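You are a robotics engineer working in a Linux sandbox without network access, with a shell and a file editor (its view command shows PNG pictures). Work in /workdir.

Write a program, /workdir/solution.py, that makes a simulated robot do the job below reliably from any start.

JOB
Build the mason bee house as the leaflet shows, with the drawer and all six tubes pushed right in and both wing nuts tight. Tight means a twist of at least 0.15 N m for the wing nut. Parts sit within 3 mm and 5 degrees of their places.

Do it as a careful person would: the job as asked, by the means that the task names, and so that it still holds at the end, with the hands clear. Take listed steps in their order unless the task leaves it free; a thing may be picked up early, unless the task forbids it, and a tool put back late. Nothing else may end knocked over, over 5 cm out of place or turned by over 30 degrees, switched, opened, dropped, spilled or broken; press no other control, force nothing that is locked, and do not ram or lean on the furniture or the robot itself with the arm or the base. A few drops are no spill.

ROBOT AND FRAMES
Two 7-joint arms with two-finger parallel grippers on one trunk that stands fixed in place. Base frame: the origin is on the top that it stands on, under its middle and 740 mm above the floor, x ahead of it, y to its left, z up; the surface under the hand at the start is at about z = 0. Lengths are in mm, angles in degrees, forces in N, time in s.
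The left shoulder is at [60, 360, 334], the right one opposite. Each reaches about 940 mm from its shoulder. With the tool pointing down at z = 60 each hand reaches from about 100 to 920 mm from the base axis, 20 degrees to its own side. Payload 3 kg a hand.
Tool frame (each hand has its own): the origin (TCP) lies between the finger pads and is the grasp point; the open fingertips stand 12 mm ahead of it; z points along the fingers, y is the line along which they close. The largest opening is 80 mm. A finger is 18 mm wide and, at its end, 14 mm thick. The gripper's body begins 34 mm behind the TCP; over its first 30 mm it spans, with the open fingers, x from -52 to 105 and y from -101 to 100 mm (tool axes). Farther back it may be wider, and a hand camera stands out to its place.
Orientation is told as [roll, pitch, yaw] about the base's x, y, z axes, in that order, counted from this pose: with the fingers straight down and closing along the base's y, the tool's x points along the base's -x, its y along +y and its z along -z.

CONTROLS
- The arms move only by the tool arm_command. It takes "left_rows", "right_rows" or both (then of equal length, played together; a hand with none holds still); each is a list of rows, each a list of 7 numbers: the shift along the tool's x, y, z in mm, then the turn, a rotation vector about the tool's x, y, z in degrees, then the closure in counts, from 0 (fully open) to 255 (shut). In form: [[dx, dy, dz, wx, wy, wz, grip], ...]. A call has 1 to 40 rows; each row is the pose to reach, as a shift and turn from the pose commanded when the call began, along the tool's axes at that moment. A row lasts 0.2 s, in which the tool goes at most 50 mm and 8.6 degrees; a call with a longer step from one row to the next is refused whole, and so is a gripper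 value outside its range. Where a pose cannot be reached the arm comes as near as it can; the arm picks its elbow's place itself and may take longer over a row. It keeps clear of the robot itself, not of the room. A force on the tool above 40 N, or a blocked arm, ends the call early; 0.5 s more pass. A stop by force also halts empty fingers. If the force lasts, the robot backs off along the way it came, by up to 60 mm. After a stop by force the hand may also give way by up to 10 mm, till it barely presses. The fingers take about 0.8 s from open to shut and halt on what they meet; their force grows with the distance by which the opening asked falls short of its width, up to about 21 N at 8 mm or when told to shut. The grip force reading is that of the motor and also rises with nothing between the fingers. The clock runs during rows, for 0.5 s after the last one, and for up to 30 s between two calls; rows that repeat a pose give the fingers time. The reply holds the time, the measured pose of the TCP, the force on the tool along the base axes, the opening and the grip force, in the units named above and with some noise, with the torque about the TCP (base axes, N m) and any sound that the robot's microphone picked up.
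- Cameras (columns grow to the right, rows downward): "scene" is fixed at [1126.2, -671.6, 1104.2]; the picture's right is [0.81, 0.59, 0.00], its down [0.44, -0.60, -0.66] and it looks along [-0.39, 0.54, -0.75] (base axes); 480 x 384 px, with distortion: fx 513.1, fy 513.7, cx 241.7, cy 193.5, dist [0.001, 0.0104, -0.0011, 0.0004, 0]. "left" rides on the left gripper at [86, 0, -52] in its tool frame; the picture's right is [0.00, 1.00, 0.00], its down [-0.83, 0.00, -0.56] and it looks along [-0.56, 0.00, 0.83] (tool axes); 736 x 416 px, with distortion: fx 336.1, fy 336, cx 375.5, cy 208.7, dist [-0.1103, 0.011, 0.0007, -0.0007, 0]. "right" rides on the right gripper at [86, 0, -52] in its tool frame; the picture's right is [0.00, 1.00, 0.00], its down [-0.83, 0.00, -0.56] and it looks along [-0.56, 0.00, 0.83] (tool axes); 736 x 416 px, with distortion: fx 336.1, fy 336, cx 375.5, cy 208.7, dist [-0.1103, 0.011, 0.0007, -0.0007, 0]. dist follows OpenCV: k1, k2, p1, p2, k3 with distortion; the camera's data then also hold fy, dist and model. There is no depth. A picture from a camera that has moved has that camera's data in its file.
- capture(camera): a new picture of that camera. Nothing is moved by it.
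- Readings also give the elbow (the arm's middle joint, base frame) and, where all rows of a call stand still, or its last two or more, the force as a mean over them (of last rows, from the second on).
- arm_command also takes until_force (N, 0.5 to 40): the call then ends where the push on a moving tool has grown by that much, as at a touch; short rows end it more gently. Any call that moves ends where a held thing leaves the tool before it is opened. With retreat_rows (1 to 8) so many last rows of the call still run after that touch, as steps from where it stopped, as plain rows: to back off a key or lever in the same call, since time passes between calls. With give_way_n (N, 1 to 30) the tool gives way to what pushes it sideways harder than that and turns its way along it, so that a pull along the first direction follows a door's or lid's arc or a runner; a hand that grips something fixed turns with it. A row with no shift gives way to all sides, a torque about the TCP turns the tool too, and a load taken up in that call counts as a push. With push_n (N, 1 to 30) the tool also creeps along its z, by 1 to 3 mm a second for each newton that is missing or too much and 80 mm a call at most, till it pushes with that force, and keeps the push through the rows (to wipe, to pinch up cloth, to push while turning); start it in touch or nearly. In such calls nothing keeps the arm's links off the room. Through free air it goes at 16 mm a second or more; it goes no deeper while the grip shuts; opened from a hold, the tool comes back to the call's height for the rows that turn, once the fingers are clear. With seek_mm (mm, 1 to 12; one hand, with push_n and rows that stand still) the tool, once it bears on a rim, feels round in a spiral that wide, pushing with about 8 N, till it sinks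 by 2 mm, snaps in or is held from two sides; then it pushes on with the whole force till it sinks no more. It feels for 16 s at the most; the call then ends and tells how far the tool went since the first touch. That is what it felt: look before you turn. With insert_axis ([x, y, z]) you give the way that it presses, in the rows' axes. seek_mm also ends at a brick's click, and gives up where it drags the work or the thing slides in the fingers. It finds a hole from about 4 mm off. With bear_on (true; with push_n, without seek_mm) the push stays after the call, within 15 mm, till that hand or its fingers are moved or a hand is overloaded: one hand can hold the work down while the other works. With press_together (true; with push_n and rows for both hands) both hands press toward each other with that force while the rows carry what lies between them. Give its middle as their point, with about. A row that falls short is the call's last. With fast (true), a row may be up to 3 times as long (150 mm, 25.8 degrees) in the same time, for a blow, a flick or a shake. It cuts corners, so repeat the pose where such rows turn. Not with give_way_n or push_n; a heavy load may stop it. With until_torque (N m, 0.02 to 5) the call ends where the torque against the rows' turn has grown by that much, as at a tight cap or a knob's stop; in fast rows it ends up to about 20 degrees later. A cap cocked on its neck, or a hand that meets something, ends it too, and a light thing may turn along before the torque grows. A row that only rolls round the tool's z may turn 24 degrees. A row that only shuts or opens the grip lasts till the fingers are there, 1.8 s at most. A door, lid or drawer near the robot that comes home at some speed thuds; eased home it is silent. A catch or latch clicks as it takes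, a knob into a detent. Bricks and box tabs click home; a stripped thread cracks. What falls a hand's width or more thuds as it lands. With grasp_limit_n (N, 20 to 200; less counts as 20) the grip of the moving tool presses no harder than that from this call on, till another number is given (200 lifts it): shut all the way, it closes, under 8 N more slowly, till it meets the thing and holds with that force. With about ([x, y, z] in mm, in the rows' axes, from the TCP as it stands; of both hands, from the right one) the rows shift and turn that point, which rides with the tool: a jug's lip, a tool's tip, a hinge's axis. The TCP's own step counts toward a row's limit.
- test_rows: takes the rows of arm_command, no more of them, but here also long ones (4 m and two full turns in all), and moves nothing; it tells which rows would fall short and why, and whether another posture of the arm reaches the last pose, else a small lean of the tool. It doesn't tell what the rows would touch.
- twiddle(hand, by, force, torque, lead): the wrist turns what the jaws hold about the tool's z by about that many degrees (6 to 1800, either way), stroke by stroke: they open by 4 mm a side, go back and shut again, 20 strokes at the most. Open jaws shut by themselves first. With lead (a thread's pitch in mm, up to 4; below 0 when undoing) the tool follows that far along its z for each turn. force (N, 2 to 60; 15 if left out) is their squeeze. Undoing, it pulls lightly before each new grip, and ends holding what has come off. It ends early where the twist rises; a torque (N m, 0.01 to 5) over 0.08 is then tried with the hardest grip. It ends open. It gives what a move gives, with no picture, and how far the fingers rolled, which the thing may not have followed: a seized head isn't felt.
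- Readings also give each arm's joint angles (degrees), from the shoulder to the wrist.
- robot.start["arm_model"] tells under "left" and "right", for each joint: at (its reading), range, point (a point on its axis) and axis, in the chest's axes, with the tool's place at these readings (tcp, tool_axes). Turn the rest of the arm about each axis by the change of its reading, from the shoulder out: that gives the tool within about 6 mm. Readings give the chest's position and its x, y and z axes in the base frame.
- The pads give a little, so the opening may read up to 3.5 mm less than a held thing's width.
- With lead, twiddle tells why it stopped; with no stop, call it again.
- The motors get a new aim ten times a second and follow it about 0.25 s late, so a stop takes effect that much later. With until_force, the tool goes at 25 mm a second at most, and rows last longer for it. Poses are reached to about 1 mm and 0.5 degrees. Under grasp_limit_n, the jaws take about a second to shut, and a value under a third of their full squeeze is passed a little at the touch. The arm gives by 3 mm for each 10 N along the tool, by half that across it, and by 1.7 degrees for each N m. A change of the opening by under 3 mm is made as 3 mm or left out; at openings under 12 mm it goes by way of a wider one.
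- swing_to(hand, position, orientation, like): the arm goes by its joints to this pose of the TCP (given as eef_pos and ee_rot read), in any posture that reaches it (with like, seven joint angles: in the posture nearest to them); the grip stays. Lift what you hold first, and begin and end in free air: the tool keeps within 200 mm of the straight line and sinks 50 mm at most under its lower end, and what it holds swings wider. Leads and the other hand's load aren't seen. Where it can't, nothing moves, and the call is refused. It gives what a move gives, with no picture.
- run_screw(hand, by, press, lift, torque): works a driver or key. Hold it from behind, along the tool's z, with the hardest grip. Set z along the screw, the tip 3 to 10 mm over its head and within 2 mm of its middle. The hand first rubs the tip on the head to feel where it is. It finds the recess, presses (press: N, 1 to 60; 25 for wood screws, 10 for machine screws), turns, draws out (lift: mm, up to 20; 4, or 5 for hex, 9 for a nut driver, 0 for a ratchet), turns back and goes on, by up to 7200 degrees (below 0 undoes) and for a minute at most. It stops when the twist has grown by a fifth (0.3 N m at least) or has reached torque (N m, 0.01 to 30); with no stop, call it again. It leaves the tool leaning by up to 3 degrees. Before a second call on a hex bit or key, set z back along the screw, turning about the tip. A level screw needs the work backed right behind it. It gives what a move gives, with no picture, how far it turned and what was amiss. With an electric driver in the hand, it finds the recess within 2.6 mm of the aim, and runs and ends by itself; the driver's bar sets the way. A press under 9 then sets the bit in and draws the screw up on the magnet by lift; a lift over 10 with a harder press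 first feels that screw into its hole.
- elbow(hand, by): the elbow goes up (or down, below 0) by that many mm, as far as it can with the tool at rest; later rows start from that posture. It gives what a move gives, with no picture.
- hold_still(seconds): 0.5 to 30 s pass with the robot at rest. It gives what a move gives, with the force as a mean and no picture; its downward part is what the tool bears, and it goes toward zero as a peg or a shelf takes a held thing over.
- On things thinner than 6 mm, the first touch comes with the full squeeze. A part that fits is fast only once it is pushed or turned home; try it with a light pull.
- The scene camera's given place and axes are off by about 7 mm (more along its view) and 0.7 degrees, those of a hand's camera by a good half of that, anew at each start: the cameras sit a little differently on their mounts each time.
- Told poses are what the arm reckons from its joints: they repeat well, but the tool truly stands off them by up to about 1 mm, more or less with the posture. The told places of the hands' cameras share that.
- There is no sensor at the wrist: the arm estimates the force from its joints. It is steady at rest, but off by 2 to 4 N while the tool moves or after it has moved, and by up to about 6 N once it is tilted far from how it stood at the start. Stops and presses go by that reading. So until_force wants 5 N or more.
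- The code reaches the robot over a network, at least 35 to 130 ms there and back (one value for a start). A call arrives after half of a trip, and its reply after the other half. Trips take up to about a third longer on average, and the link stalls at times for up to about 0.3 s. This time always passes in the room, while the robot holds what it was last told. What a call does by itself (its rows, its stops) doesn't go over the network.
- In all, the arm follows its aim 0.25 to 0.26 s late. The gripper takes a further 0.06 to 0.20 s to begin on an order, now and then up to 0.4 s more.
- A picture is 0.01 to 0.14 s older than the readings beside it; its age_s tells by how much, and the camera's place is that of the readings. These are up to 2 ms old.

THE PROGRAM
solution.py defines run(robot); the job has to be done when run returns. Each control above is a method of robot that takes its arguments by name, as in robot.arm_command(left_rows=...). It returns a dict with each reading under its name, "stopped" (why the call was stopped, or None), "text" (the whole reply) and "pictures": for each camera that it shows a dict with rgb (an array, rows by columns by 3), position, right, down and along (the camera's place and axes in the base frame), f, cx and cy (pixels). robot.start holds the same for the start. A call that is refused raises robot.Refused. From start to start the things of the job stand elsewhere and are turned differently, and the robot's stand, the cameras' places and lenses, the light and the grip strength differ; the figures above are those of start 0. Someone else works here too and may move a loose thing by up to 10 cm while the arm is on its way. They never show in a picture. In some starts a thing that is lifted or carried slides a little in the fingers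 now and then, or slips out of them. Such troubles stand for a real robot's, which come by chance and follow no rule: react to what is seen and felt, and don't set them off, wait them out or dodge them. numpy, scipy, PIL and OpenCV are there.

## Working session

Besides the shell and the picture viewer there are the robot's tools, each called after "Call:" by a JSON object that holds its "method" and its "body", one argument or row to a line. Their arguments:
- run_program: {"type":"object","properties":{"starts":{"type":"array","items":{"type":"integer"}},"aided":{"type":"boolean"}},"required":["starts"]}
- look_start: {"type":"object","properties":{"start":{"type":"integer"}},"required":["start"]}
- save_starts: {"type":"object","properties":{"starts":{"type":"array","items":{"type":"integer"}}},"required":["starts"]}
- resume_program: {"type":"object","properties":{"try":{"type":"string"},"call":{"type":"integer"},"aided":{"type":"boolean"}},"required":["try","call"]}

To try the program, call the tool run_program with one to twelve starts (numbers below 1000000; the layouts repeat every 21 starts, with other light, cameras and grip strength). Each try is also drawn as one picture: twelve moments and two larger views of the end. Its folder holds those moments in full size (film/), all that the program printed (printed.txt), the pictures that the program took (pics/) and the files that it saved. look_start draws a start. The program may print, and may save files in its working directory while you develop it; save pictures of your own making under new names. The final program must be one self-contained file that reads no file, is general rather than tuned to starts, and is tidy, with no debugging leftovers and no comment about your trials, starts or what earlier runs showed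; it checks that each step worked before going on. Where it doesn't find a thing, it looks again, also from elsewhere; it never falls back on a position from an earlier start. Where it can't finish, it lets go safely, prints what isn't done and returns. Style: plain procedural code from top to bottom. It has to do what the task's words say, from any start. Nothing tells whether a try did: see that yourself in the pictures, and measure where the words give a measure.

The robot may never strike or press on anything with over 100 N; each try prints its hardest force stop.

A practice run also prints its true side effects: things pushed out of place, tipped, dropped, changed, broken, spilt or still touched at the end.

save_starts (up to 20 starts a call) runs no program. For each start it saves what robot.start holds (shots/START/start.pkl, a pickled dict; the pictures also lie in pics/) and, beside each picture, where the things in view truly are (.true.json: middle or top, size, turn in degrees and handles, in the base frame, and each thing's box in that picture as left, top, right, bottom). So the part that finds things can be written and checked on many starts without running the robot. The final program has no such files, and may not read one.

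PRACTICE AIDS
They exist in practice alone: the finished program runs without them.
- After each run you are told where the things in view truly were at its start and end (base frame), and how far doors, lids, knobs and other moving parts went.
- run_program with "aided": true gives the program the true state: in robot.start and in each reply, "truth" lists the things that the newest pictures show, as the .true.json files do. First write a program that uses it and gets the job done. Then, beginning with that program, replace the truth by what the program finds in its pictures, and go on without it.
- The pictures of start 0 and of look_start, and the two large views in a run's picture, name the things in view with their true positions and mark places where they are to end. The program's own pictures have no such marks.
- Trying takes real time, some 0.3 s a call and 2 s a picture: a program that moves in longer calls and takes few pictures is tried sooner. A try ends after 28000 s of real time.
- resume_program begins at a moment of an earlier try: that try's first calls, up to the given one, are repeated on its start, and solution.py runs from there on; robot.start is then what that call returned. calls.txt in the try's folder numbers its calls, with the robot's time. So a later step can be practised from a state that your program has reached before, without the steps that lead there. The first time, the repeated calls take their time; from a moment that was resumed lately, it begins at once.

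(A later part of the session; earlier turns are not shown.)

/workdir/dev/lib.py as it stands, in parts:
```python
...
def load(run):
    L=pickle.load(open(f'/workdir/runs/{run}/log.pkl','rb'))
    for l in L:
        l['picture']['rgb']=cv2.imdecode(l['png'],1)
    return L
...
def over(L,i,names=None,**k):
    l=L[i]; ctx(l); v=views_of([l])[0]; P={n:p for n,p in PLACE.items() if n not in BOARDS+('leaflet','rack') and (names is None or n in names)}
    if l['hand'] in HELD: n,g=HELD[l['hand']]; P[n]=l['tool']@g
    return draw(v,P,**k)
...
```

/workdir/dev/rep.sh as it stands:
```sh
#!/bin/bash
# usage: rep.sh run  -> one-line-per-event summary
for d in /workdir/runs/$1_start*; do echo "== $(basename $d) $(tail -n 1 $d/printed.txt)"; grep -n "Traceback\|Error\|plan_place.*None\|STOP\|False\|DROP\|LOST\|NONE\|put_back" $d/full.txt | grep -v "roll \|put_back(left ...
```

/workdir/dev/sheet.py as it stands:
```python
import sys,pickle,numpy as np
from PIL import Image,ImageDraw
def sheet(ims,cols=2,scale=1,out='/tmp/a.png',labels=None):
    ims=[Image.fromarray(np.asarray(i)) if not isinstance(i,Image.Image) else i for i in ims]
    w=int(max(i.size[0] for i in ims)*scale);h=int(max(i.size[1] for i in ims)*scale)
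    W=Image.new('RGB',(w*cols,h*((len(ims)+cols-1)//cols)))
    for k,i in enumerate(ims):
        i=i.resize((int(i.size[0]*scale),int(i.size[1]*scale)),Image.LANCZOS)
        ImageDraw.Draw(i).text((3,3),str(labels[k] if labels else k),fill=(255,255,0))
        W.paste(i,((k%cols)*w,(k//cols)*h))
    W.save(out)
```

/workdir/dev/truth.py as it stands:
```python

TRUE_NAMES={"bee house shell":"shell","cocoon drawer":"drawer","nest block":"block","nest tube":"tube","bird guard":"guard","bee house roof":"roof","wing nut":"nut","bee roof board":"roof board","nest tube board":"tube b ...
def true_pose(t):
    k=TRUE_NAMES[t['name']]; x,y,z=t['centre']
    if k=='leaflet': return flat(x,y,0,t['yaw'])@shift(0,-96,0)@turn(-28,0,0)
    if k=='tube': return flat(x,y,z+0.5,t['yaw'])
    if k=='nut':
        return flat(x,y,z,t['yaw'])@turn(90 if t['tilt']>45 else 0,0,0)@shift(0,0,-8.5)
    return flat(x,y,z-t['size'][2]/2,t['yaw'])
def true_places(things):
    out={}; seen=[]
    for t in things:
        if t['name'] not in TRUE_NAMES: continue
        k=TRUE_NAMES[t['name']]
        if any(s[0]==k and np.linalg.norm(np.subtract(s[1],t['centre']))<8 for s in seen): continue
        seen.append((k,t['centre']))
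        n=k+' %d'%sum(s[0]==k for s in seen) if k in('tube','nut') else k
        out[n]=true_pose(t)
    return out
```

Call:
{"method": "run_program", "body": {
  "starts": [100,101,102,103,104,105,106,107]
}}

```text
start 100: the program ran to its end; ended at 561 s after 357 calls; force stops 0; side effects: none; picture: runs/039_start100/film.png
truly, at the start (base frame, mm): bee house shell middle [514.0, -22.0, 78.0], turned 84.0 degrees; cocoon drawer middle [650.0, 168.0, 21.0], turned 103.0 degrees; nest block middle [379.0, -349.0, 49.0], turned 10.0 degrees; nest tube middle [633.0, -355.0, 22.0], turned 90.0 degrees; nest tube middle [633.0, -323.0, 22.0], turned 90.0 degrees; nest tube middle [633.0, -291.0, 22.0], turned 90.0 degrees; nest tube middle [633.0, -259.0, 22.0], turned 90.0 degrees; nest tube middle [633.0, -227.0, 22.0], turned 90.0 degrees; nest tube middle [633.0, -195.0, 22.0], turned 90.0 degrees; bird guard middle [586.0, 310.0, 52.0], turned 176.0 degrees; bee house roof middle [466.0, 193.0, 22.0], turned 86.0 degrees; wing nut middle [550.0, -144.0, 7.0], turned 55.0 degrees; wing nut middle [407.0, -201.0, 15.0], turned 28.0 degrees; bee roof board middle [529.0, 214.0, 13.0], turned 86.0 degrees; nest tube board middle [545.0, -275.0, 11.0], turned 90.0 degrees; bee house leaflet middle [187.0, 9.0, 133.0], turned 83.0 degrees
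truly, at the end (base frame, mm): bee house shell middle [513.0, -6.0, 78.0], turned 0.0 degrees; cocoon drawer middle [514.0, -59.0, 25.0], turned 0.0 degrees; nest block middle [379.0, -349.0, 49.0], turned 10.0 degrees; nest tube middle [633.0, -355.0, 22.0], turned 90.0 degrees; nest tube middle [633.0, -323.0, 22.0], turned 90.0 degrees; nest tube middle [633.0, -291.0, 22.0], turned 90.0 degrees; nest tube middle [633.0, -259.0, 22.0], turned 90.0 degrees; nest tube middle [633.0, -227.0, 22.0], turned 90.0 degrees; nest tube middle [633.0, -195.0, 22.0], turned 90.0 degrees; bird guard middle [586.0, 310.0, 52.0], turned 176.0 degrees; bee house roof middle [466.0, 193.0, 22.0], turned 86.0 degrees; wing nut middle [550.0, -144.0, 7.0], turned 55.0 degrees; wing nut middle [407.0, -201.0, 15.0], turned 28.0 degrees
Not done: block, tube 1, tube 2, tube 3, tube 4, tube 5, tube 6, guard, roof, nut 1, nut 2 cpu 74

start 101: the program ran to its end; ended at 1557 s after 994 calls; force stops 0; side effects: none; picture: runs/039_start101/film.png
truly, at the start (base frame, mm): bee house shell middle [520.0, 59.0, 78.0], turned -158.0 degrees; cocoon drawer middle [673.0, 315.0, 21.0], turned -101.0 degrees; nest block middle [421.0, -231.0, 50.0], turned -41.0 degrees; nest tube middle [633.0, -255.0, 22.0], turned 90.0 degrees; nest tube middle [633.0, -223.0, 22.0], turned 90.0 degrees; nest tube middle [633.0, -191.0, 22.0], turned 90.0 degrees; nest tube middle [633.0, -159.0, 22.0], turned 90.0 degrees; nest tube middle [633.0, -127.0, 22.0], turned 90.0 degrees; nest tube middle [633.0, -95.0, 22.0], turned 90.0 degrees; bird guard middle [595.0, 410.0, 52.0], turned 180.0 degrees; bee house roof middle [484.0, 285.0, 22.0], turned 90.0 degrees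; wing nut middle [501.0, -78.0, 15.0], turned 68.0 degrees; wing nut middle [430.0, -105.0, 16.0], turned 90.0 degrees; nest tube board middle [545.0, -175.0, 11.0], turned 90.0 degrees; bee roof board middle [545.0, 310.0, 13.0], turned 90.0 degrees
truly, at the end (base frame, mm): bee house shell middle [519.0, 94.0, 78.0], turned 0.0 degrees; cocoon drawer middle [519.0, 42.0, 25.0], turned 0.0 degrees; nest block middle [519.0, 115.0, 90.0], turned 0.0 degrees; nest tube middle [484.0, 101.0, 65.0], turned 0.0 degrees; nest tube middle [519.0, 101.0, 65.0], turned 180.0 degrees; nest tube middle [553.0, 100.0, 65.0], turned -1.0 degrees; nest tube middle [484.0, 101.0, 95.0], turned 0.0 degrees; nest tube middle [518.0, 100.0, 95.0], turned -1.0 degrees; nest tube middle [553.0, 99.0, 95.0], turned 179.0 degrees; bird guard middle [519.0, 23.0, 92.0], turned 179.0 degrees; bee house roof middle [519.0, 89.0, 150.0], turned 0.0 degrees; wing nut middle [459.0, 26.0, 155.0], turned 151.0 degrees; wing nut middle [451.0, 89.0, 155.0], turned 133.0 degrees; kitchen scale middle [280.0, 800.0, 169.0], turned -90.0 degrees
truly, parts that move: kitchen scale tare button slides from 0 (shut) to 2 (open) mm: -0 at the start, -0 to -0 on the way, -0 at the end
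Not done: nut 2 cpu 119

start 102: the program ran to its end; ended at 622 s after 396 calls; force stops 0; side effects: none; picture: runs/039_start102/film.png
truly, at the start (base frame, mm): bee house shell middle [417.0, -22.0, 78.0], turned 43.0 degrees; cocoon drawer middle [679.0, 11.0, 21.0], turned 50.0 degrees; nest block middle [137.0, -201.0, 50.0], turned -25.0 degrees; nest tube middle [267.0, -345.0, 22.0], turned 45.0 degrees; nest tube middle [290.0, -322.0, 22.0], turned 45.0 degrees; nest tube middle [313.0, -300.0, 22.0], turned 45.0 degrees; nest tube middle [335.0, -277.0, 22.0], turned 45.0 degrees; nest tube middle [358.0, -254.0, 22.0], turned 45.0 degrees; nest tube middle [380.0, -232.0, 22.0], turned 45.0 degrees; bird guard middle [711.0, 152.0, 52.0], turned 135.0 degrees; bee house roof middle [540.0, 238.0, 22.0], turned 130.0 degrees; wing nut middle [322.0, -153.0, 15.0], turned 173.0 degrees; wing nut middle [230.0, -67.0, 15.0], turned -107.0 degrees; bee roof board middle [605.0, 117.0, 13.0], turned 45.0 degrees; nest tube board middle [262.0, -226.0, 11.0], turned 45.0 degrees; bee house leaflet middle [232.0, 268.0, 133.0], turned 51.0 degrees
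truly, at the end (base frame, mm): bee house shell middle [416.0, -21.0, 78.0], turned 43.0 degrees; cocoon drawer middle [450.0, -60.0, 25.0], turned 43.0 degrees; nest block middle [137.0, -201.0, 50.0], turned -25.0 degrees; nest tube middle [267.0, -345.0, 22.0], turned 45.0 degrees; nest tube middle [290.0, -322.0, 22.0], turned 45.0 degrees; nest tube middle [313.0, -300.0, 22.0], turned 45.0 degrees; nest tube middle [335.0, -277.0, 22.0], turned 45.0 degrees; nest tube middle [358.0, -254.0, 22.0], turned 45.0 degrees; nest tube middle [380.0, -232.0, 22.0], turned 45.0 degrees; bird guard middle [711.0, 152.0, 52.0], turned 135.0 degrees; bee house roof middle [540.0, 238.0, 22.0], turned 130.0 degrees; wing nut middle [322.0, -153.0, 15.0], turned 173.0 degrees; wing nut middle [230.0, -67.0, 15.0], turned -107.0 degrees; bee house leaflet middle [232.0, 268.0, 133.0], turned 51.0 degrees
truly, parts that move: kitchen scale tare button slides from 0 (shut) to 2 (open) mm: -0 at the start, -0 to -0 on the way, -0 at the end
Not done: block, tube 1, tube 2, tube 3, tube 4, tube 5, tube 6, guard, roof, nut 1, nut 2 cpu 58

start 103: the program ran to its end; ended at 1556 s after 1025 calls; force stops 0; side effects: none; picture: runs/039_start103/film.png
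truly, at the start (base frame, mm): bee house shell middle [477.0, -46.0, 78.0], turned 14.0 degrees; cocoon drawer middle [672.0, 111.0, 21.0], turned -116.0 degrees; nest block middle [403.0, -345.0, 50.0], turned -81.0 degrees; nest tube middle [633.0, -355.0, 22.0], turned 90.0 degrees; nest tube middle [633.0, -323.0, 22.0], turned 90.0 degrees; nest tube middle [633.0, -291.0, 22.0], turned 90.0 degrees; nest tube middle [633.0, -259.0, 22.0], turned 90.0 degrees; nest tube middle [633.0, -227.0, 22.0], turned 90.0 degrees; nest tube middle [633.0, -195.0, 22.0], turned 90.0 degrees; bird guard middle [595.0, 310.0, 52.0], turned 180.0 degrees; bee house roof middle [484.0, 185.0, 22.0], turned 90.0 degrees; wing nut middle [500.0, -205.0, 16.0], turned 90.0 degrees; wing nut middle [464.0, -215.0, 15.0], turned 87.0 degrees; nest tube board middle [545.0, -275.0, 11.0], turned 90.0 degrees; bee roof board middle [545.0, 210.0, 13.0], turned 90.0 degrees
truly, at the end (base frame, mm): bee house shell middle [463.0, -32.0, 78.0], turned 72.0 degrees; cocoon drawer middle [514.0, -47.0, 25.0], turned 72.0 degrees; nest block middle [444.0, -25.0, 90.0], turned 72.0 degrees; nest tube middle [447.0, -62.0, 65.0], turned 73.0 degrees; nest tube middle [458.0, -29.0, 65.0], turned 72.0 degrees; nest tube middle [469.0, 3.0, 65.0], turned 71.0 degrees; bird guard middle [532.0, -54.0, 92.0], turned -108.0 degrees; bee house roof middle [468.0, -35.0, 150.0], turned 72.0 degrees; wing nut middle [514.0, -113.0, 155.0], turned 73.0 degrees; wing nut middle [447.0, -98.0, 155.0], turned 65.0 degrees; kitchen scale middle [280.0, 700.0, 169.0], turned -90.0 degrees
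truly, parts that move: kitchen scale tare button slides from 0 (shut) to 2 (open) mm: -0 at the start, -0 to -0 on the way, -0 at the end
Not done: nut 2 cpu 124

start 104: the program ran to its end; ended at 920 s after 600 calls; force stops 0; side effects: none; picture: runs/039_start104/film.png
truly, at the start (base frame, mm): bee house shell middle [523.0, -35.0, 78.0], turned 94.0 degrees; cocoon drawer middle [653.0, 132.0, 21.0], turned 92.0 degrees; nest block middle [468.0, -349.0, 50.0], turned 41.0 degrees; nest tube middle [633.0, -355.0, 22.0], turned 90.0 degrees; nest tube middle [633.0, -323.0, 22.0], turned 90.0 degrees; nest tube middle [633.0, -291.0, 22.0], turned 90.0 degrees; nest tube middle [633.0, -259.0, 22.0], turned 90.0 degrees; nest tube middle [633.0, -227.0, 22.0], turned 90.0 degrees; nest tube middle [633.0, -195.0, 22.0], turned 90.0 degrees; bird guard middle [588.0, 310.0, 52.0], turned -180.0 degrees; bee house roof middle [477.0, 185.0, 22.0], turned 90.0 degrees; wing nut middle [512.0, -177.0, 15.0], turned 135.0 degrees; wing nut middle [374.0, -169.0, 7.0], turned 56.0 degrees; nest tube board middle [545.0, -275.0, 11.0], turned 90.0 degrees; bee roof board middle [538.0, 210.0, 13.0], turned 90.0 degrees; bee house leaflet middle [200.0, 27.0, 133.0], turned 102.0 degrees
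truly, at the end (base frame, mm): bee house shell middle [531.0, -4.0, 78.0], turned 0.0 degrees; cocoon drawer middle [531.0, -56.0, 25.0], turned 0.0 degrees; nest block middle [531.0, 17.0, 90.0], turned 0.0 degrees; nest tube middle [497.0, 3.0, 65.0], turned 0.0 degrees; nest tube middle [531.0, 3.0, 65.0], turned 0.0 degrees; nest tube middle [566.0, 3.0, 65.0], turned 0.0 degrees; nest tube middle [497.0, 3.0, 95.0], turned 0.0 degrees; nest tube middle [531.0, 2.0, 95.0], turned 179.0 degrees; nest tube middle [565.0, 3.0, 95.0], turned 179.0 degrees; bird guard middle [530.0, -74.0, 92.0], turned 180.0 degrees; bee house roof middle [477.0, 185.0, 22.0], turned 90.0 degrees; wing nut middle [516.0, -200.0, 15.0], turned 130.0 degrees; wing nut middle [416.0, -192.0, 15.0], turned 57.0 degrees; kitchen scale middle [280.0, 700.0, 169.0], turned -90.0 degrees
Not done: roof, nut 1, nut 2 cpu 159

start 105: the program ran to its end; ended at 376 s after 233 calls; force stops 0; side effects: none; picture: runs/039_start105/film.png
truly, at the start (base frame, mm): bee house shell middle [527.0, 12.0, 78.0], turned -100.0 degrees; cocoon drawer middle [654.0, 249.0, 21.0], turned 93.0 degrees; nest block middle [381.0, -287.0, 49.0], turned 114.0 degrees; nest tube middle [633.0, -305.0, 22.0], turned 90.0 degrees; nest tube middle [633.0, -273.0, 22.0], turned 90.0 degrees; nest tube middle [633.0, -241.0, 22.0], turned 90.0 degrees; nest tube middle [633.0, -209.0, 22.0], turned 90.0 degrees; nest tube middle [633.0, -177.0, 22.0], turned 90.0 degrees; nest tube middle [633.0, -145.0, 22.0], turned 90.0 degrees; bird guard middle [595.0, 362.0, 52.0], turned 178.0 degrees; bee house roof middle [479.0, 241.0, 22.0], turned 88.0 degrees; wing nut middle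 [532.0, -121.0, 15.0], turned 128.0 degrees; wing nut middle [368.0, -159.0, 7.0], turned 114.0 degrees; nest tube board middle [545.0, -225.0, 11.0], turned 90.0 degrees; bee roof board middle [541.0, 264.0, 13.0], turned 88.0 degrees; bee house leaflet middle [201.0, 73.0, 133.0], turned 94.0 degrees
truly, at the end (base frame, mm): bee house shell middle [553.0, 48.0, 78.0], turned 0.0 degrees; cocoon drawer middle [553.0, -4.0, 25.0], turned 0.0 degrees; nest block middle [553.0, 69.0, 90.0], turned 0.0 degrees; nest tube middle [519.0, 18.0, 65.0], turned -180.0 degrees; nest tube middle [633.0, -273.0, 22.0], turned 90.0 degrees; nest tube middle [633.0, -241.0, 22.0], turned 90.0 degrees; nest tube middle [633.0, -209.0, 22.0], turned 90.0 degrees; nest tube middle [633.0, -177.0, 22.0], turned 90.0 degrees; nest tube middle [633.0, -145.0, 22.0], turned 90.0 degrees; bird guard middle [595.0, 362.0, 52.0], turned 178.0 degrees; bee house roof middle [479.0, 241.0, 22.0], turned 88.0 degrees; wing nut middle [533.0, -123.0, 15.0], turned 128.0 degrees; wing nut middle [368.0, -159.0, 7.0], turned 114.0 degrees; kitchen scale middle [280.0, 750.0, 169.0], turned -90.0 degrees
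Not done: tube 1, tube 2, tube 3, tube 4, tube 5, tube 6, guard, roof, nut 1, nut 2 cpu 58

start 106: the program ran to its end; ended at 238 s after 121 calls; force stops 0; side effects: none; picture: runs/039_start106/film.png
truly, at the start (base frame, mm): bee house shell middle [542.0, 72.0, 78.0], turned -100.0 degrees; cocoon drawer middle [612.0, 286.0, 21.0], turned -62.0 degrees; nest block middle [400.0, -210.0, 50.0], turned 160.0 degrees; nest tube middle [633.0, -255.0, 22.0], turned 90.0 degrees; nest tube middle [633.0, -223.0, 22.0], turned 90.0 degrees; nest tube middle [633.0, -191.0, 22.0], turned 90.0 degrees; nest tube middle [633.0, -159.0, 22.0], turned 90.0 degrees; nest tube middle [633.0, -127.0, 22.0], turned 90.0 degrees; nest tube middle [633.0, -95.0, 22.0], turned 90.0 degrees; bird guard middle [590.0, 402.0, 52.0], turned 179.0 degrees; bee house roof middle [411.0, 357.0, 22.0], turned -3.0 degrees; wing nut middle [508.0, -59.0, 7.0], turned 80.0 degrees; wing nut middle [362.0, -93.0, 7.0], turned 139.0 degrees; bee roof board middle [538.0, 303.0, 13.0], turned 89.0 degrees; nest tube board middle [545.0, -175.0, 11.0], turned 90.0 degrees
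truly, at the end (base frame, mm): bee house shell middle [542.0, 72.0, 78.0], turned -100.0 degrees; cocoon drawer middle [369.0, 107.0, 13.0], turned -90.0 degrees; nest block middle [400.0, -210.0, 50.0], turned 160.0 degrees; nest tube middle [633.0, -255.0, 22.0], turned 90.0 degrees; nest tube middle [633.0, -223.0, 22.0], turned 90.0 degrees; nest tube middle [633.0, -191.0, 22.0], turned 90.0 degrees; nest tube middle [633.0, -159.0, 22.0], turned 90.0 degrees; nest tube middle [633.0, -127.0, 22.0], turned 90.0 degrees; nest tube middle [633.0, -95.0, 22.0], turned 90.0 degrees; bird guard middle [590.0, 402.0, 52.0], turned 179.0 degrees; bee house roof middle [411.0, 357.0, 22.0], turned -3.0 degrees; wing nut middle [508.0, -59.0, 7.0], turned 80.0 degrees; wing nut middle [362.0, -93.0, 7.0], turned 139.0 degrees
Not done: drawer, block, tube 1, tube 2, tube 3, tube 4, tube 5, tube 6, guard, roof, nut 1, nut 2 cpu 52

start 107: the program ran to its end; ended at 1481 s after 1166 calls; force stops 0; side effects: none; picture: runs/039_start107/film.png
truly, at the start (base frame, mm): bee house shell middle [483.0, -67.0, 78.0], turned 94.0 degrees; cocoon drawer middle [675.0, 80.0, 21.0], turned 13.0 degrees; nest block middle [407.0, -352.0, 50.0], turned -37.0 degrees; nest tube middle [633.0, -405.0, 22.0], turned 90.0 degrees; nest tube middle [633.0, -373.0, 22.0], turned 90.0 degrees; nest tube middle [633.0, -341.0, 22.0], turned 90.0 degrees; nest tube middle [633.0, -309.0, 22.0], turned 90.0 degrees; nest tube middle [633.0, -277.0, 22.0], turned 90.0 degrees; nest tube middle [633.0, -245.0, 22.0], turned 90.0 degrees; bird guard middle [595.0, 260.0, 52.0], turned 180.0 degrees; bee house roof middle [484.0, 135.0, 22.0], turned 90.0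 degrees; wing nut middle [487.0, -240.0, 15.0], turned 93.0 degrees; wing nut middle [386.0, -234.0, 7.0], turned 117.0 degrees; bee roof board middle [545.0, 160.0, 13.0], turned 90.0 degrees; nest tube board middle [545.0, -325.0, 11.0], turned 90.0 degrees
truly, at the end (base frame, mm): bee house shell middle [519.0, 123.0, 78.0], turned -14.0 degrees; cocoon drawer middle [506.0, 73.0, 25.0], turned -14.0 degrees; nest block middle [524.0, 143.0, 90.0], turned -14.0 degrees; nest tube middle [487.0, 137.0, 65.0], turned -14.0 degrees; nest tube middle [521.0, 129.0, 65.0], turned -14.0 degrees; nest tube middle [554.0, 121.0, 65.0], turned -14.0 degrees; nest tube middle [487.0, 137.0, 95.0], turned -14.0 degrees; nest tube middle [521.0, 129.0, 95.0], turned -14.0 degrees; nest tube middle [554.0, 121.0, 95.0], turned -14.0 degrees; bird guard middle [672.0, 397.0, 52.0], turned 166.0 degrees; bee house roof middle [535.0, 298.0, 22.0], turned 77.0 degrees; wing nut middle [487.0, -238.0, 15.0], turned 93.0 degrees; wing nut middle [386.0, -234.0, 7.0], turned 117.0 degrees; kitchen scale middle [280.0, 650.0, 169.0], turned -90.0 degrees
Not done: guard, roof, nut 1, nut 2 cpu 305
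```

```bash
cd /workdir; dev/rep.sh 039 110 12
```

```text
== 039_start100 Not done: block, tube 1, tube 2, tube 3, tube 4, tube 5, tube 6, guard, roof, nut 1, nut 2 cpu 74
1:find(tube board) -> False c25
15:  v19 shell LOST(0.0,0.0,0.0|0.0 0.0 0.0) 0.33
18:backing left False
27:travel(left) -> False c137
28:take(left,block) -> False c137
29:find(block) -> False c139
31:travel(left) -> False c181
32:take(left,block) -> False c181
33:find(block) -> False c183
35:travel(left) -> False c226
36:take(left,block) -> False c226
37:find(block) -> False c228
== 039_start101 Not done: nut 2 cpu 119
104:  STOP c451 right [570.3, -96.1, 180.2] F[0.7, 0.4, 2.8] None
131:  v76 nut 2 LOST(0.0,0.0,0.0|0.0 0.0 0.0) 0.35
132:take(right,nut 2) -> False c542
133:move(nut 2,right) -> False c542
138:  v80 nut 2 LOST(0.0,0.0,0.0|0.0 0.0 0.0) 0.18
139:move(nut 2,right) -> False c570
146:arrange(nut 2) -> False c598
161:  STOP c676 left [591.4, 163.2, 161.6] F[-2.3, 2.1, 1.4]  the force on the tool changed by 
165:  STOP c692 right [452.3, 87.0, 167.8] F[1.2, 1.5, 2.8]  the force on the tool changed by 
181:  STOP c758 right [451.7, 88.0, 160.9] F[0.5, -0.3, 1.3]  the torque grew by the amount ask
197:  STOP c802 right [513.2, -111.6, 21.0] F[0.1, 0.5, 2.7]  the force on the tool changed by 
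205:travel(right) -> False c843
== 039_start102 Not done: block, tube 1, tube 2, tube 3, tube 4, tube 5, tube 6, guard, roof, nut 1, nut 2 cpu 58
17:  STOP c97 left [509.2, -124.1, 130.2] F[0.8, 1.0, 0.8] None
19:take(left,block) -> False c111
20:find(block) -> False c113
22:  STOP c157 left [399.9, 449.9, 419.8] F[-0.3, -0.7, 1.9] None
24:take(left,block) -> False c172
25:find(block) -> False c174
27:  STOP c218 left [400.3, 450.0, 419.5] F[-1.0, 0.2, 2.6] None
29:take(left,block) -> False c233
30:find(block) -> False c235
32:  STOP c278 left [399.8, 449.9, 419.5] F[-0.3, 1.1, 0.6] None
34:take(left,block) -> False c293
35:find(block) -> False c295
== 039_start103 Not done: nut 2 cpu 124
80:enter(right,tube 4) -> False c339
87:enter(right,tube 4) -> False c361
120:enter(right,tube 6) -> False c479
148:  STOP c574 right [463.1, -216.4, 20.2] F[3.3, 1.1, 2.3]  the force on the tool changed by 
149:  v84 nut 1 LOST(0.0,0.0,0.0|0.0 0.0 0.0) 0.18
150:move(nut 1,right) -> False c582
165:  STOP c657 right [460.6, -243.2, 21.2] F[1.5, -0.6, 1.8]  the force on the tool changed by 
173:  STOP c700 left [559.5, 12.8, 161.2] F[-1.5, 0.3, -1.6]  the force on the tool changed by 
177:  STOP c716 right [448.4, -99.9, 169.4] F[-0.8, -0.6, -1.8]  the force on the tool changed by 
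178:  STOP c717 right [447.9, -99.3, 166.9] F[0.4, 3.2, -1.5]  it sank and bears again, or is he
194:  STOP c783 right [448.3, -99.8, 160.9] F[1.8, -0.1, -0.6]  the torque grew by the amount ask
216:travel(right) -> False c864
== 039_start104 Not done: roof, nut 1, nut 2 cpu 159
100:  STOP c434 right [573.2, -195.6, 179.9] F[-0.8, 0.5, -1.0] None
128:  STOP c535 right [375.0, -171.6, 15.0] F[-0.6, -1.3, 1.6]  the force on the tool changed by 
129:  v75 nut 1 LOST(0.0,0.0,0.0|0.0 0.0 0.0) 0.17
130:move(nut 1,right) -> False c543
135:  STOP c563 right [510.7, -178.7, 20.5] F[-0.5, -0.9, 0.3]  the force on the tool changed by 
136:  v79 nut 2 LOST(0.0,0.0,0.0|0.0 0.0 0.0) 0.13
137:move(nut 2,right) -> False c571
142:  STOP c591 right [521.0, -200.1, 20.5] F[0.1, 0.0, 0.3]  the force on the tool changed by 
145:plan_place roof (476.7,184.6,9.0|0.1 -0.0 90.2) -> None 4s
146:arrange(roof) -> False c599
147:plan_place shell (531.1,-2.9,0.3|-0.1 -0.1 -0.2) -> None 72s
148:arrange(shell) -> False c599
== 039_start105 Not done: tube 1, tube 2, tube 3, tube 4, tube 5, tube 6, guard, roof, nut 1, nut 2 cpu 58
== 039_start106 Not done: drawer, block, tube 1, tube 2, tube 3, tube 4, tube 5, tube 6, guard, roof, nut 1, nut 2 cpu 52
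6:  STOP c61 left [579.3, 268.4, 228.5] F[-0.5, -0.1, -0.5]  the held thing left the tool; the
7:travel(left) -> False c61
8:line_up(left,drawer) -> False c61
9:bring(left,drawer) -> False c61
10:DROPPED drawer (611.2,285.5,8.0|0.0 0.0 -61.7) 62
19:  STOP c109 left [361.4, 102.2, 83.0] F[0.6, 0.0, 0.0]  the held thing left the tool; the
20:travel(left) -> False c109
21:line_up(left,drawer) -> False c109
22:bring(left,drawer) -> False c109
23:DROPPED drawer (397.1,96.3,0.0|0.0 0.0 -99.9) 110
26:plan_place drawer (369.4,106.3,-0.5|-0.0 0.0 -90.1) -> None 11s
27:arrange(drawer) -> False c120
c61 arm_c l False left the tool; the commanded pose is now the measured one']
== 039_start107 Not done: guard, roof, nut 1, nut 2 cpu 305
67:enter(right,tube 3) -> False c291
74:enter(right,tube 3) -> False c313
93:  v56 shell LOST(0.0,0.0,0.0|0.0 0.0 0.0) 0.31
94:enter(right,tube 4) -> False c382
98:  v58 shell LOST(0.0,0.0,0.0|0.0 0.0 0.0) 0.34
99:enter(right,tube 4) -> False c395
106:enter(right,tube 4) -> False c417
110:  v63 shell LOST(0.0,0.0,0.0|0.0 0.0 0.0) 0.27
111:enter(right,tube 4) -> False c430
115:  v65 shell LOST(0.0,0.0,0.0|0.0 0.0 0.0) 0.30
116:enter(right,tube 4) -> False c443
120:  v67 shell LOST(0.0,0.0,0.0|0.0 0.0 0.0) 0.32
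```

```bash
cd /workdir && sed -n 1,34p runs/039_start100/full.txt | cut -c1-150; echo; sed -n 1,24p runs/039_start102/full.txt | cut -c1-150;  awk '{n=substr($1,2)+0} n>=94 && n<=112' runs/039_start102/moves.txt | cut -c1-230; echo; tail -n 22 runs/039_start105/full.txt | cut -c1-150
```

```text
find(tube board) -> False c25
  v9-10 nut 1 r14 (404.1,-193.1,15.1|90.6 -5.4 27.4) 0.55 0.69
  v11-12 nut 2 r14 (543.4,-140.1,6.6|90.2 2.8 57.3) 0.39 0.75
MARK survey call=49 t=99.5
  v13 drawer (-0.6,-0.7,-0.7|-0.2 -0.0 0.1) 0.66
  v14 held drawer (-0.4,0.7,0.3|0.1 0.4 0.1) 0.80
  v15 held drawer (-0.1,0.0,-0.1|0.1 0.1 0.0) 0.77
  v15 shell (-0.7,1.2,-0.5|0.2 -0.3 -0.0) 0.81
  v16 held drawer (-0.0,0.0,0.1|0.0 0.0 -0.0) 0.74
  v16 shell (-0.1,0.2,-0.2|0.0 0.2 0.0) 0.86
  v17 held drawer (0.5,0.0,1.1|0.5 0.1 -0.0) 0.80
  v17 shell (15.0,-0.4,0.1|-0.2 0.1 0.1) 0.69
enter(left,drawer) -> True c89
  v18 drawer (0.1,0.7,-0.3|-0.2 -0.2 0.2) 0.78
  v19 shell LOST(0.0,0.0,0.0|0.0 0.0 0.0) 0.33
push_in(left,drawer) = None c101
  v20 shell (-6.1,5.2,0.1|0.0 0.4 4.2) 0.84
backing left False
  v21 shell (1.0,1.7,-0.3|-0.1 -0.4 -0.3) 0.72
  v22 shell (0.0,0.2,0.3|0.0 0.1 -0.0) 0.85
push_in(left,drawer) = 0.9 c116
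MARK drawer call=116 t=204.0
plan_place shell (507.6,-12.0,0.0|-0.1 0.1 87.8) -> (513.3,-7.1,0.0|0.0 0.0 0.2) right lift 30 8s
  v23 shell (0.6,-0.3,0.2|0.1 -0.0 0.2) 0.88
  v24 shell (-0.3,0.0,-1.0|0.1 0.4 0.6) 0.91
move(shell,right) -> True c135
travel(left) -> False c137
take(left,block) -> False c137
find(block) -> False c139
find_again(block) -> True c180
travel(left) -> False c181
take(left,block) -> False c181
find(block) -> False c183
find_again(block) -> True c225

  v6-7 nut 1 r14 (320.9,-160.8,15.2|88.8 2.1 171.5) 0.58 0.74
  v8-9 nut 2 r14 (237.9,-70.0,15.1|89.3 3.2 -108.4) 0.59 0.80
MARK survey call=42 t=101.2
  v10 drawer (-1.2,-0.8,-0.4|-0.1 0.2 -0.1) 0.75
  v11 held drawer (-0.1,-0.0,0.6|0.2 0.3 0.1) 0.84
  v12 held drawer (0.1,0.0,-0.0|-0.1 -0.1 -0.0) 0.80
  v12 shell (-0.7,0.3,-0.2|-0.1 -0.2 -0.1) 0.86
  v13 held drawer (-0.1,0.1,-0.0|0.0 0.1 -0.0) 0.77
  v13 shell (-0.3,-1.0,0.1|-0.1 0.2 0.4) 0.90
  v14 held drawer (-0.1,0.1,-0.3|0.0 -0.1 0.0) 0.83
  v14 shell (-0.4,0.4,0.1|0.1 0.0 0.0) 0.82
enter(left,drawer) -> True c82
  v15 drawer (0.6,0.1,-0.2|0.1 -0.1 -0.1) 0.83
  v16 shell (1.0,1.4,-0.5|0.0 -0.2 -0.4) 0.71
push_in(left,drawer) = 0.9 c94
MARK drawer call=94 t=175.1
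  STOP c97 left [509.2, -124.1, 130.2] F[0.8, 1.0, 0.8] None
  v17 block (-0.5,-0.3,-0.3|0.1 -0.0 0.1) 0.91
take(left,block) -> False c111
find(block) -> False c113
find_again(block) -> True c155
  STOP c157 left [399.9, 449.9, 419.8] F[-0.3, -0.7, 1.9] None
  v30 block (-0.4,-0.3,0.2|0.1 0.2 -0.0) 0.84
take(left,block) -> False c172
c94 arm_c l True [509.5, -123.9, 31.6] [-0.2, 24.9, -46.8] q[46, 59, 1, 69, -1, 77, 1] F[1.8, 0.4, 0.8] g0.0  []
c95 arm_c l True [509.4, -123.9, 31.8] [-0.2, 24.9, -46.8] q[46, 59, 1, 69, -1, 77, 1] F[1.8, 0.2, 0.8] g38.1  []
c96 arm_c l True [509.2, -124.1, 130.2] [-0.2, 24.8, -46.8] q[46, 50, 2, 70, -1, 85, 1] F[0.8, 1.0, 0.8] g38.1  []
c97 swing l None [509.2, -124.1, 130.2] [-0.2, 24.8, -46.8] q[46, 50, 2, 70, -1, 85, 1] F[0.8, 1.0, 0.8] g38.1 [82, 19, 1, 124, 0, 37, -33] it found no way there; nothing moved
c98 arm_c l True [167.9, -210.2, 141.1] [-1.1, 1.8, -109.5] q[60, 23, 20, 119, -11, 42, -22] F[-0.2, 0.4, -0.2] g38.1  []
c99 arm_c l True [168.1, -210.2, 140.9] [-1.2, 1.8, -109.4] q[60, 23, 20, 119, -11, 42, -22] F[-0.2, 0.4, -0.1] g38.1  []
c102 arm_c l True [168.1, -210.2, 141.0] [-1.2, 1.8, -109.4] q[60, 23, 20, 119, -11, 42, -22] F[-0.2, 0.4, -0.1] g38.1  []
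c104 arm_c l True [168.1, -210.2, 141.0] [-1.2, 1.8, -109.4] q[60, 23, 20, 119, -11, 42, -22] F[-0.2, 0.4, -0.1] g38.1  []
c106 arm_c l True [168.1, -210.2, 141.0] [-1.2, 1.8, -109.4] q[60, 23, 20, 119, -11, 42, -22] F[-0.2, 0.4, -0.1] g38.1  []
c108 arm_c l True [168.1, -210.2, 141.0] [-1.2, 1.8, -109.4] q[60, 23, 20, 119, -11, 42, -22] F[-0.2, 0.5, -0.1] g38.1  []
c109 arm_c l True [167.8, -210.0, 140.8] [-1.2, 1.8, -109.4] q[60, 23, 20, 119, -11, 42, -22] F[0.6, 0.6, -0.3] g0.0  []
c110 arm_c l True [167.7, -210.0, 140.8] [-1.2, 1.8, -109.4] q[60, 23, 20, 119, -11, 42, -22] F[0.6, 0.6, -0.3] g38.1  []
c111 arm_c l True [167.7, -210.0, 140.8] [-1.2, 1.8, -109.4] q[60, 23, 20, 119, -11, 42, -22] F[0.4, 0.5, -0.4] g38.1  []
c112 arm_c r True [399.6, -450.1, 419.8] [0.0, -0.2, -0.1] q[-15, -38, 0, 141, 0, 77, -15] F[0.3, 0.8, -0.3] g80.0  []

enter(right,block) -> True c175
  v26 shell (0.9,-0.5,0.3|0.1 -0.1 0.1) 0.82
short_of_home(block) = 1.1 c180
MARK block call=180 t=306.0
  v27 tube 1 (2.3,2.2,-0.0|0.0 -0.0 -0.0) 0.81
  v28 held tube 1 (0.3,-0.4,-0.8|-0.1 0.0 0.3) 0.96
  v29 held tube 1 (0.2,-1.2,-0.6|1.4 0.0 -0.1) 0.99
  v29 shell (-0.3,-0.3,-0.4|0.1 -0.0 -0.1) 0.82
  v30 held tube 1 (0.0,-0.2,0.2|0.4 0.0 -0.0) 0.94
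  v30 shell (0.7,-0.2,0.0|-0.1 -0.7 -0.2) 0.71
  v31 held tube 1 (0.1,-0.0,0.5|0.7 -0.0 -0.1) 0.82
  v31 shell (-0.3,-0.2,-0.0|0.0 0.3 0.1) 0.77
enter(right,tube 1) -> True c219
  v32 tube 1 (-0.1,1.4,-0.0|0.0 -0.0 -0.1) 0.71
push_in(right,tube 1) = None c223
  v33 shell (0.2,0.9,0.4|-0.0 0.3 0.1) 0.86
push_in(right,tube 1) = None c226
  v34 shell (-0.2,-0.2,0.0|0.1 -0.0 0.0) 0.85
push_in(right,tube 1) = None c229
  v35 shell (0.3,0.1,-0.0|-0.0 0.0 -0.2) 0.83
put_back(left) -> False c232
put_back(right) -> False c232
```

```bash
cd /workdir && sed -n 58,150p runs/039_start107/full.txt | cut -c1-120 | grep -v "^backing"
```

```text
MARK tube 2 call=253 t=363.6
  v39 tube 3 (0.3,-2.3,-0.1|-0.0 0.0 0.0) 0.77
  v40 held tube 3 (-0.1,0.8,-0.9|0.7 0.0 -0.4) 0.94
  v41 held tube 3 (-0.1,-0.7,-0.4|1.1 0.0 -0.0) 0.97
  v41 shell (0.1,0.3,-0.4|0.1 -0.1 -0.2) 0.77
  v42 held tube 3 (-0.1,-0.2,0.4|0.8 0.0 0.2) 0.93
  v42 shell (-0.2,0.0,-0.2|-0.1 -0.1 0.2) 0.71
  v43 held tube 3 (-0.1,0.5,0.1|-0.9 0.0 0.1) 0.94
  v43 shell (0.0,6.7,0.1|0.1 0.1 1.8) 0.56
enter(right,tube 3) -> False c291
  v44 held tube 3 (-0.0,-0.5,-1.0|-0.1 0.0 0.0) 0.90
  v44 shell (0.5,0.3,-0.2|0.2 -0.1 -0.5) 0.68
  v45 held tube 3 (-0.1,0.2,1.2|0.9 -0.0 0.1) 0.96
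  v45 shell (0.2,-0.1,-0.6|-0.0 0.1 0.7) 0.62
  v46 held tube 3 (-0.1,-0.1,-0.4|-0.3 0.0 0.1) 0.96
  v46 shell (-0.7,5.7,0.6|-0.3 0.4 1.4) 0.58
enter(right,tube 3) -> False c313
  v47 held tube 3 (-0.0,0.2,-0.4|-0.9 0.0 -0.1) 0.94
  v47 shell (-0.1,0.2,-0.3|0.2 -0.2 -0.5) 0.66
  v48 held tube 3 (-0.0,-0.2,0.1|0.6 0.0 0.1) 0.94
  v48 shell (-0.5,-0.3,0.1|-0.2 0.0 0.5) 0.69
  v49 held tube 3 (0.0,0.1,-0.1|-0.2 0.0 0.0) 0.95
  v49 shell (0.3,-0.2,0.2|-0.1 0.4 0.0) 0.64
enter(right,tube 3) -> True c336
  v50 tube 3 (-0.2,0.3,-0.0|0.0 -0.0 0.1) 0.81
  v51 shell (1.0,-0.1,0.6|-0.2 -0.7 -0.3) 0.72
push_in(right,tube 3) = -1.5 c346
MARK tube 3 call=346 t=469.7
  v52 tube 4 (0.3,-1.3,-0.2|-0.1 -0.0 -0.0) 0.80
  v53 held tube 4 (-0.1,0.5,-0.5|0.2 0.0 0.1) 0.97
  v54 held tube 4 (-0.0,-0.8,-0.3|1.7 0.0 -0.1) 0.98
  v54 shell (-6.4,9.6,0.2|0.1 -0.2 5.1) 0.47
  v55 held tube 4 (0.0,0.0,0.2|0.2 0.0 -0.1) 0.90
  v55 shell (-0.5,6.5,0.1|0.2 0.3 1.2) 0.49
  v56 held tube 4 (0.0,-0.2,-0.3|0.0 0.0 -0.1) 0.94
  v56 shell LOST(0.0,0.0,0.0|0.0 0.0 0.0) 0.31
enter(right,tube 4) -> False c382
  v57 held tube 4 (0.0,-0.1,0.2|0.4 0.0 -0.0) 0.96
  v57 shell (1.2,15.1,0.0|-0.0 -0.0 -0.3) 0.48
  v58 held tube 4 (0.1,-0.1,-0.0|0.1 0.0 -0.0) 0.95
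  v58 shell LOST(0.0,0.0,0.0|0.0 0.0 0.0) 0.34
enter(right,tube 4) -> False c395
  v59 held tube 4 (0.0,-0.4,-0.5|0.2 0.0 -0.0) 0.98
  v59 shell (-1.3,6.3,0.1|0.1 -0.1 0.4) 0.46
  v60 held tube 4 (-0.1,0.5,0.7|-0.1 0.0 0.1) 0.95
  v60 shell (1.7,13.2,-0.0|0.4 -0.4 -1.4) 0.46
  v61 held tube 4 (-0.4,-0.2,0.1|0.5 -0.0 0.5) 0.90
  v61 shell (-0.8,13.5,-0.1|-0.1 0.6 0.2) 0.42
enter(right,tube 4) -> False c417
  v62 held tube 4 (0.1,0.1,0.1|0.0 0.0 -0.1) 0.96
  v62 shell (0.3,6.0,-0.1|-0.0 -0.1 -1.8) 0.48
  v63 held tube 4 (-0.1,0.1,0.4|0.0 0.0 0.1) 0.95
  v63 shell LOST(0.0,0.0,0.0|0.0 0.0 0.0) 0.27
enter(right,tube 4) -> False c430
  v64 held tube 4 (0.1,-0.0,-0.3|-0.0 0.0 -0.1) 1.00
  v64 shell (1.1,7.2,-0.1|-0.1 0.0 -1.5) 0.47
  v65 held tube 4 (-0.2,0.2,0.4|-0.0 0.0 0.3) 0.94
  v65 shell LOST(0.0,0.0,0.0|0.0 0.0 0.0) 0.30
enter(right,tube 4) -> False c443
  v66 held tube 4 (0.1,-0.1,-0.3|-0.0 0.0 -0.1) 0.98
  v66 shell (2.0,8.1,-0.0|-0.1 -0.1 -3.6) 0.48
  v67 held tube 4 (0.1,-0.1,0.2|0.5 0.0 -0.1) 0.90
  v67 shell LOST(0.0,0.0,0.0|0.0 0.0 0.0) 0.32
enter(right,tube 4) -> False c456
bring(right,tube 4) -> False c457
  v68 shell LOST(0.0,0.0,0.0|0.0 0.0 0.0) 0.17
find(shell) -> False c463
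find_again(shell) -> True c484
  v75 shell (-0.6,0.4,0.4|-0.1 -0.0 0.2) 0.81
  v76 held tube 4 (0.6,0.7,-1.0|-3.0 -0.0 -0.6) 1.00
  v77 held tube 4 (0.0,-0.5,0.5|2.0 0.0 -0.0) 0.96
  v77 shell (0.6,0.0,-0.4|0.1 -0.2 -0.3) 0.73
  v78 held tube 4 (0.1,-0.6,0.3|0.7 0.0 -0.1) 0.90
  v78 shell (0.4,-0.1,-0.1|-0.2 0.0 -0.4) 0.62
  v79 held tube 4 (0.0,0.0,-0.3|0.4 0.0 -0.0) 0.96
  v79 shell (-0.8,6.4,0.2|0.0 0.1 -0.1) 0.67
enter(right,tube 4) -> False c512
  v80 held tube 4 (0.0,0.1,-0.1|-0.3 0.0 0.0) 0.99
  v80 shell (0.2,0.6,-0.4|0.2 -0.0 0.0) 0.69
  v81 held tube 4 (0.0,-0.0,-0.0|0.0 0.0 -0.0) 0.95
  v81 shell (0.3,-0.6,-0.1|-0.2 -0.4 -0.3) 0.68
  v82 held tube 4 (-0.0,0.2,0.6|0.2 0.0 0.1) 0.98
  v82 shell (-0.1,5.9,-0.1|-0.1 -0.1 -0.2) 0.67
enter(right,tube 4) -> False c534
  v83 held tube 4 (0.0,-0.4,-0.2|0.6 0.0 -0.1) 1.00
  v83 shell (-0.6,0.4,-0.1|0.2 0.3 0.1) 0.73
  v84 held tube 4 (0.0,0.0,-0.2|-0.3 0.0 0.1) 0.99
  v84 shell (0.6,-0.2,-0.2|-0.2 -0.4 -0.1) 0.67
  v85 held tube 4 (0.1,0.1,-1.8|-2.1 -0.0 -0.1) 0.90
  v85 shell (-0.4,7.2,0.1|0.0 -0.1 -0.1) 0.69
enter(right,tube 4) -> False c556
  v86 held tube 4 (-0.0,-0.1,-0.6|-0.9 0.0 0.1) 0.93
  v86 shell (0.2,0.3,0.1|0.2 0.4 0.0) 0.68
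```

```bash
cd /workdir && cat > /tmp/t1.py <<'EOF'
exec(open('/workdir/dev/lib.py').read())
L=load('039_start107')
sheet([over(L,i) for i in (41,42,43,54)],2)
EOF
python3 /tmp/t1.py
```

```text
(no output)
```

View /tmp/a.png

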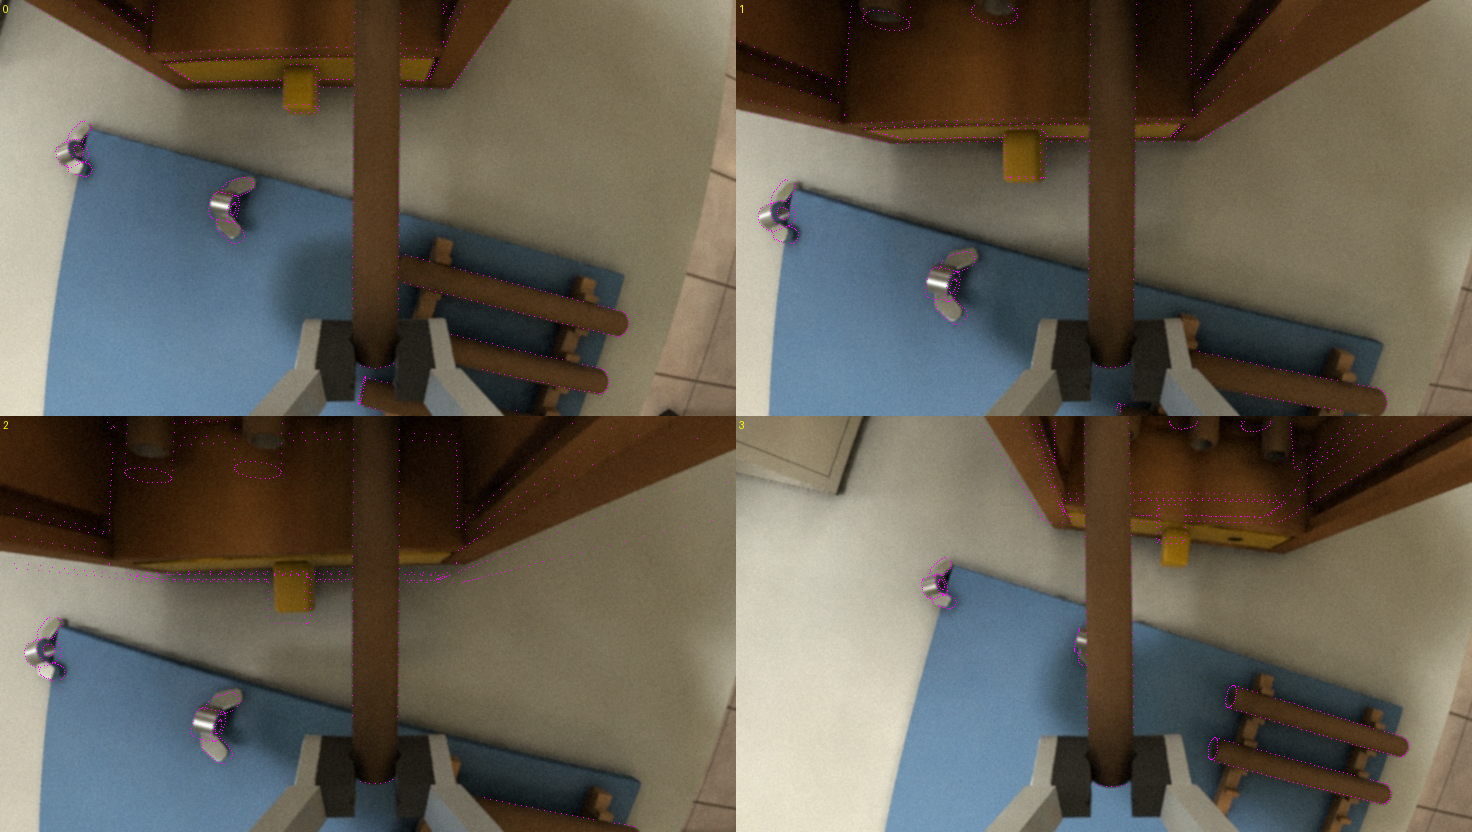

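```bash
cd /workdir && python3 - <<'EOF'
import json,glob
f=sorted(glob.glob('shots/0/pics/*scene*.true.json'))[0]
t=json.load(open(f))
print(t.keys())
for x in t['things'][:5]: print(x)
EOF
cat dev/truth.py; ls dev; ls runs/039_start107/pics | head -5; ls runs/039_start107/film | head -4
```

```text
dict_keys(['time_s', 'things'])
{'name': 'bee house shell', 'centre': [527.0, 12.0, 78.0], 'size': [150.0, 165.0, 156.0], 'yaw': -100.0, 'tilt': 0, 'foot_top_z': [0.0, 156.0], 'box': [166, 146, 251, 240]}
{'name': 'cocoon drawer', 'centre': [654.0, 249.0, 21.0], 'size': [120.0, 100.0, 26.0], 'yaw': 93.0, 'tilt': 0, 'foot_top_z': [8.0, 34.0], 'box': [269, 151, 314, 193]}
{'name': 'nest block', 'centre': [381.0, -287.0, 49.0], 'size': [120.0, 100.0, 84.0], 'yaw': 114.0, 'tilt': 6, 'foot_top_z': [0.0, 99.0], 'box': [59, 217, 121, 274]}
{'name': 'nest tube', 'centre': [633.0, -305.0, 22.0], 'size': [13.0, 120.0, 13.0], 'yaw': 90.0, 'tilt': 0, 'foot_top_z': [16.0, 29.0], 'box': [141, 291, 183, 322]}
{'name': 'nest tube', 'centre': [633.0, -273.0, 22.0], 'size': [13.0, 120.0, 13.0], 'yaw': 90.0, 'tilt': 0, 'foot_top_z': [16.0, 29.0], 'box': [150, 282, 192, 313]}

TRUE_NAMES={"bee house shell":"shell","cocoon drawer":"drawer","nest block":"block","nest tube":"tube","bird guard":"guard","bee house roof":"roof","wing nut":"nut","bee roof board":"roof board","nest tube board":"tube board","bee house leaflet":"leaflet"}
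def true_pose(t):
    k=TRUE_NAMES[t['name']]; x,y,z=t['centre']
    if k=='leaflet': return flat(x,y,0,t['yaw'])@shift(0,-96,0)@turn(-28,0,0)
    if k=='tube': return flat(x,y,z+0.5,t['yaw'])
    if k=='nut':
        return flat(x,y,z,t['yaw'])@turn(90 if t['tilt']>45 else 0,0,0)@shift(0,0,-8.5)
    return flat(x,y,z-t['size'][2]/2,t['yaw'])
def true_places(things):
    out={}; seen=[]
    for t in things:
        if t['name'] not in TRUE_NAMES: continue
        k=TRUE_NAMES[t['name']]
        if any(s[0]==k and np.linalg.norm(np.subtract(s[1],t['centre']))<8 for s in seen): continue
        seen.append((k,t['centre']))
        n=k+' %d'%sum(s[0]==k for s in seen) if k in('tube','nut') else k
        out[n]=true_pose(t)
    return out
base0.py
build.sh
crops.py
dims.pkl
dims.py
dims2.py
ed.py
hooks.py
lib.py
m3.py
m4.py
main.py
o_nut.py
o_nut2.py
o_nut3.py
o_nutcrops.py
o_pads.py
o_plan.py
o_plan2.py
o_why.py
rep.sh
sheet.py
t1.py
t2.py
t3.py
t4.py
t5.py
t6.py
t7.py
t8.py
t9.py
t_survey.py
truth.py
vis0.py
zoom.py
000_left.json
000_left.png
000_right.json
000_right.png
000_scene.json
00_0s.png
01_60s.png
02_112s.png
03_160s.png
```

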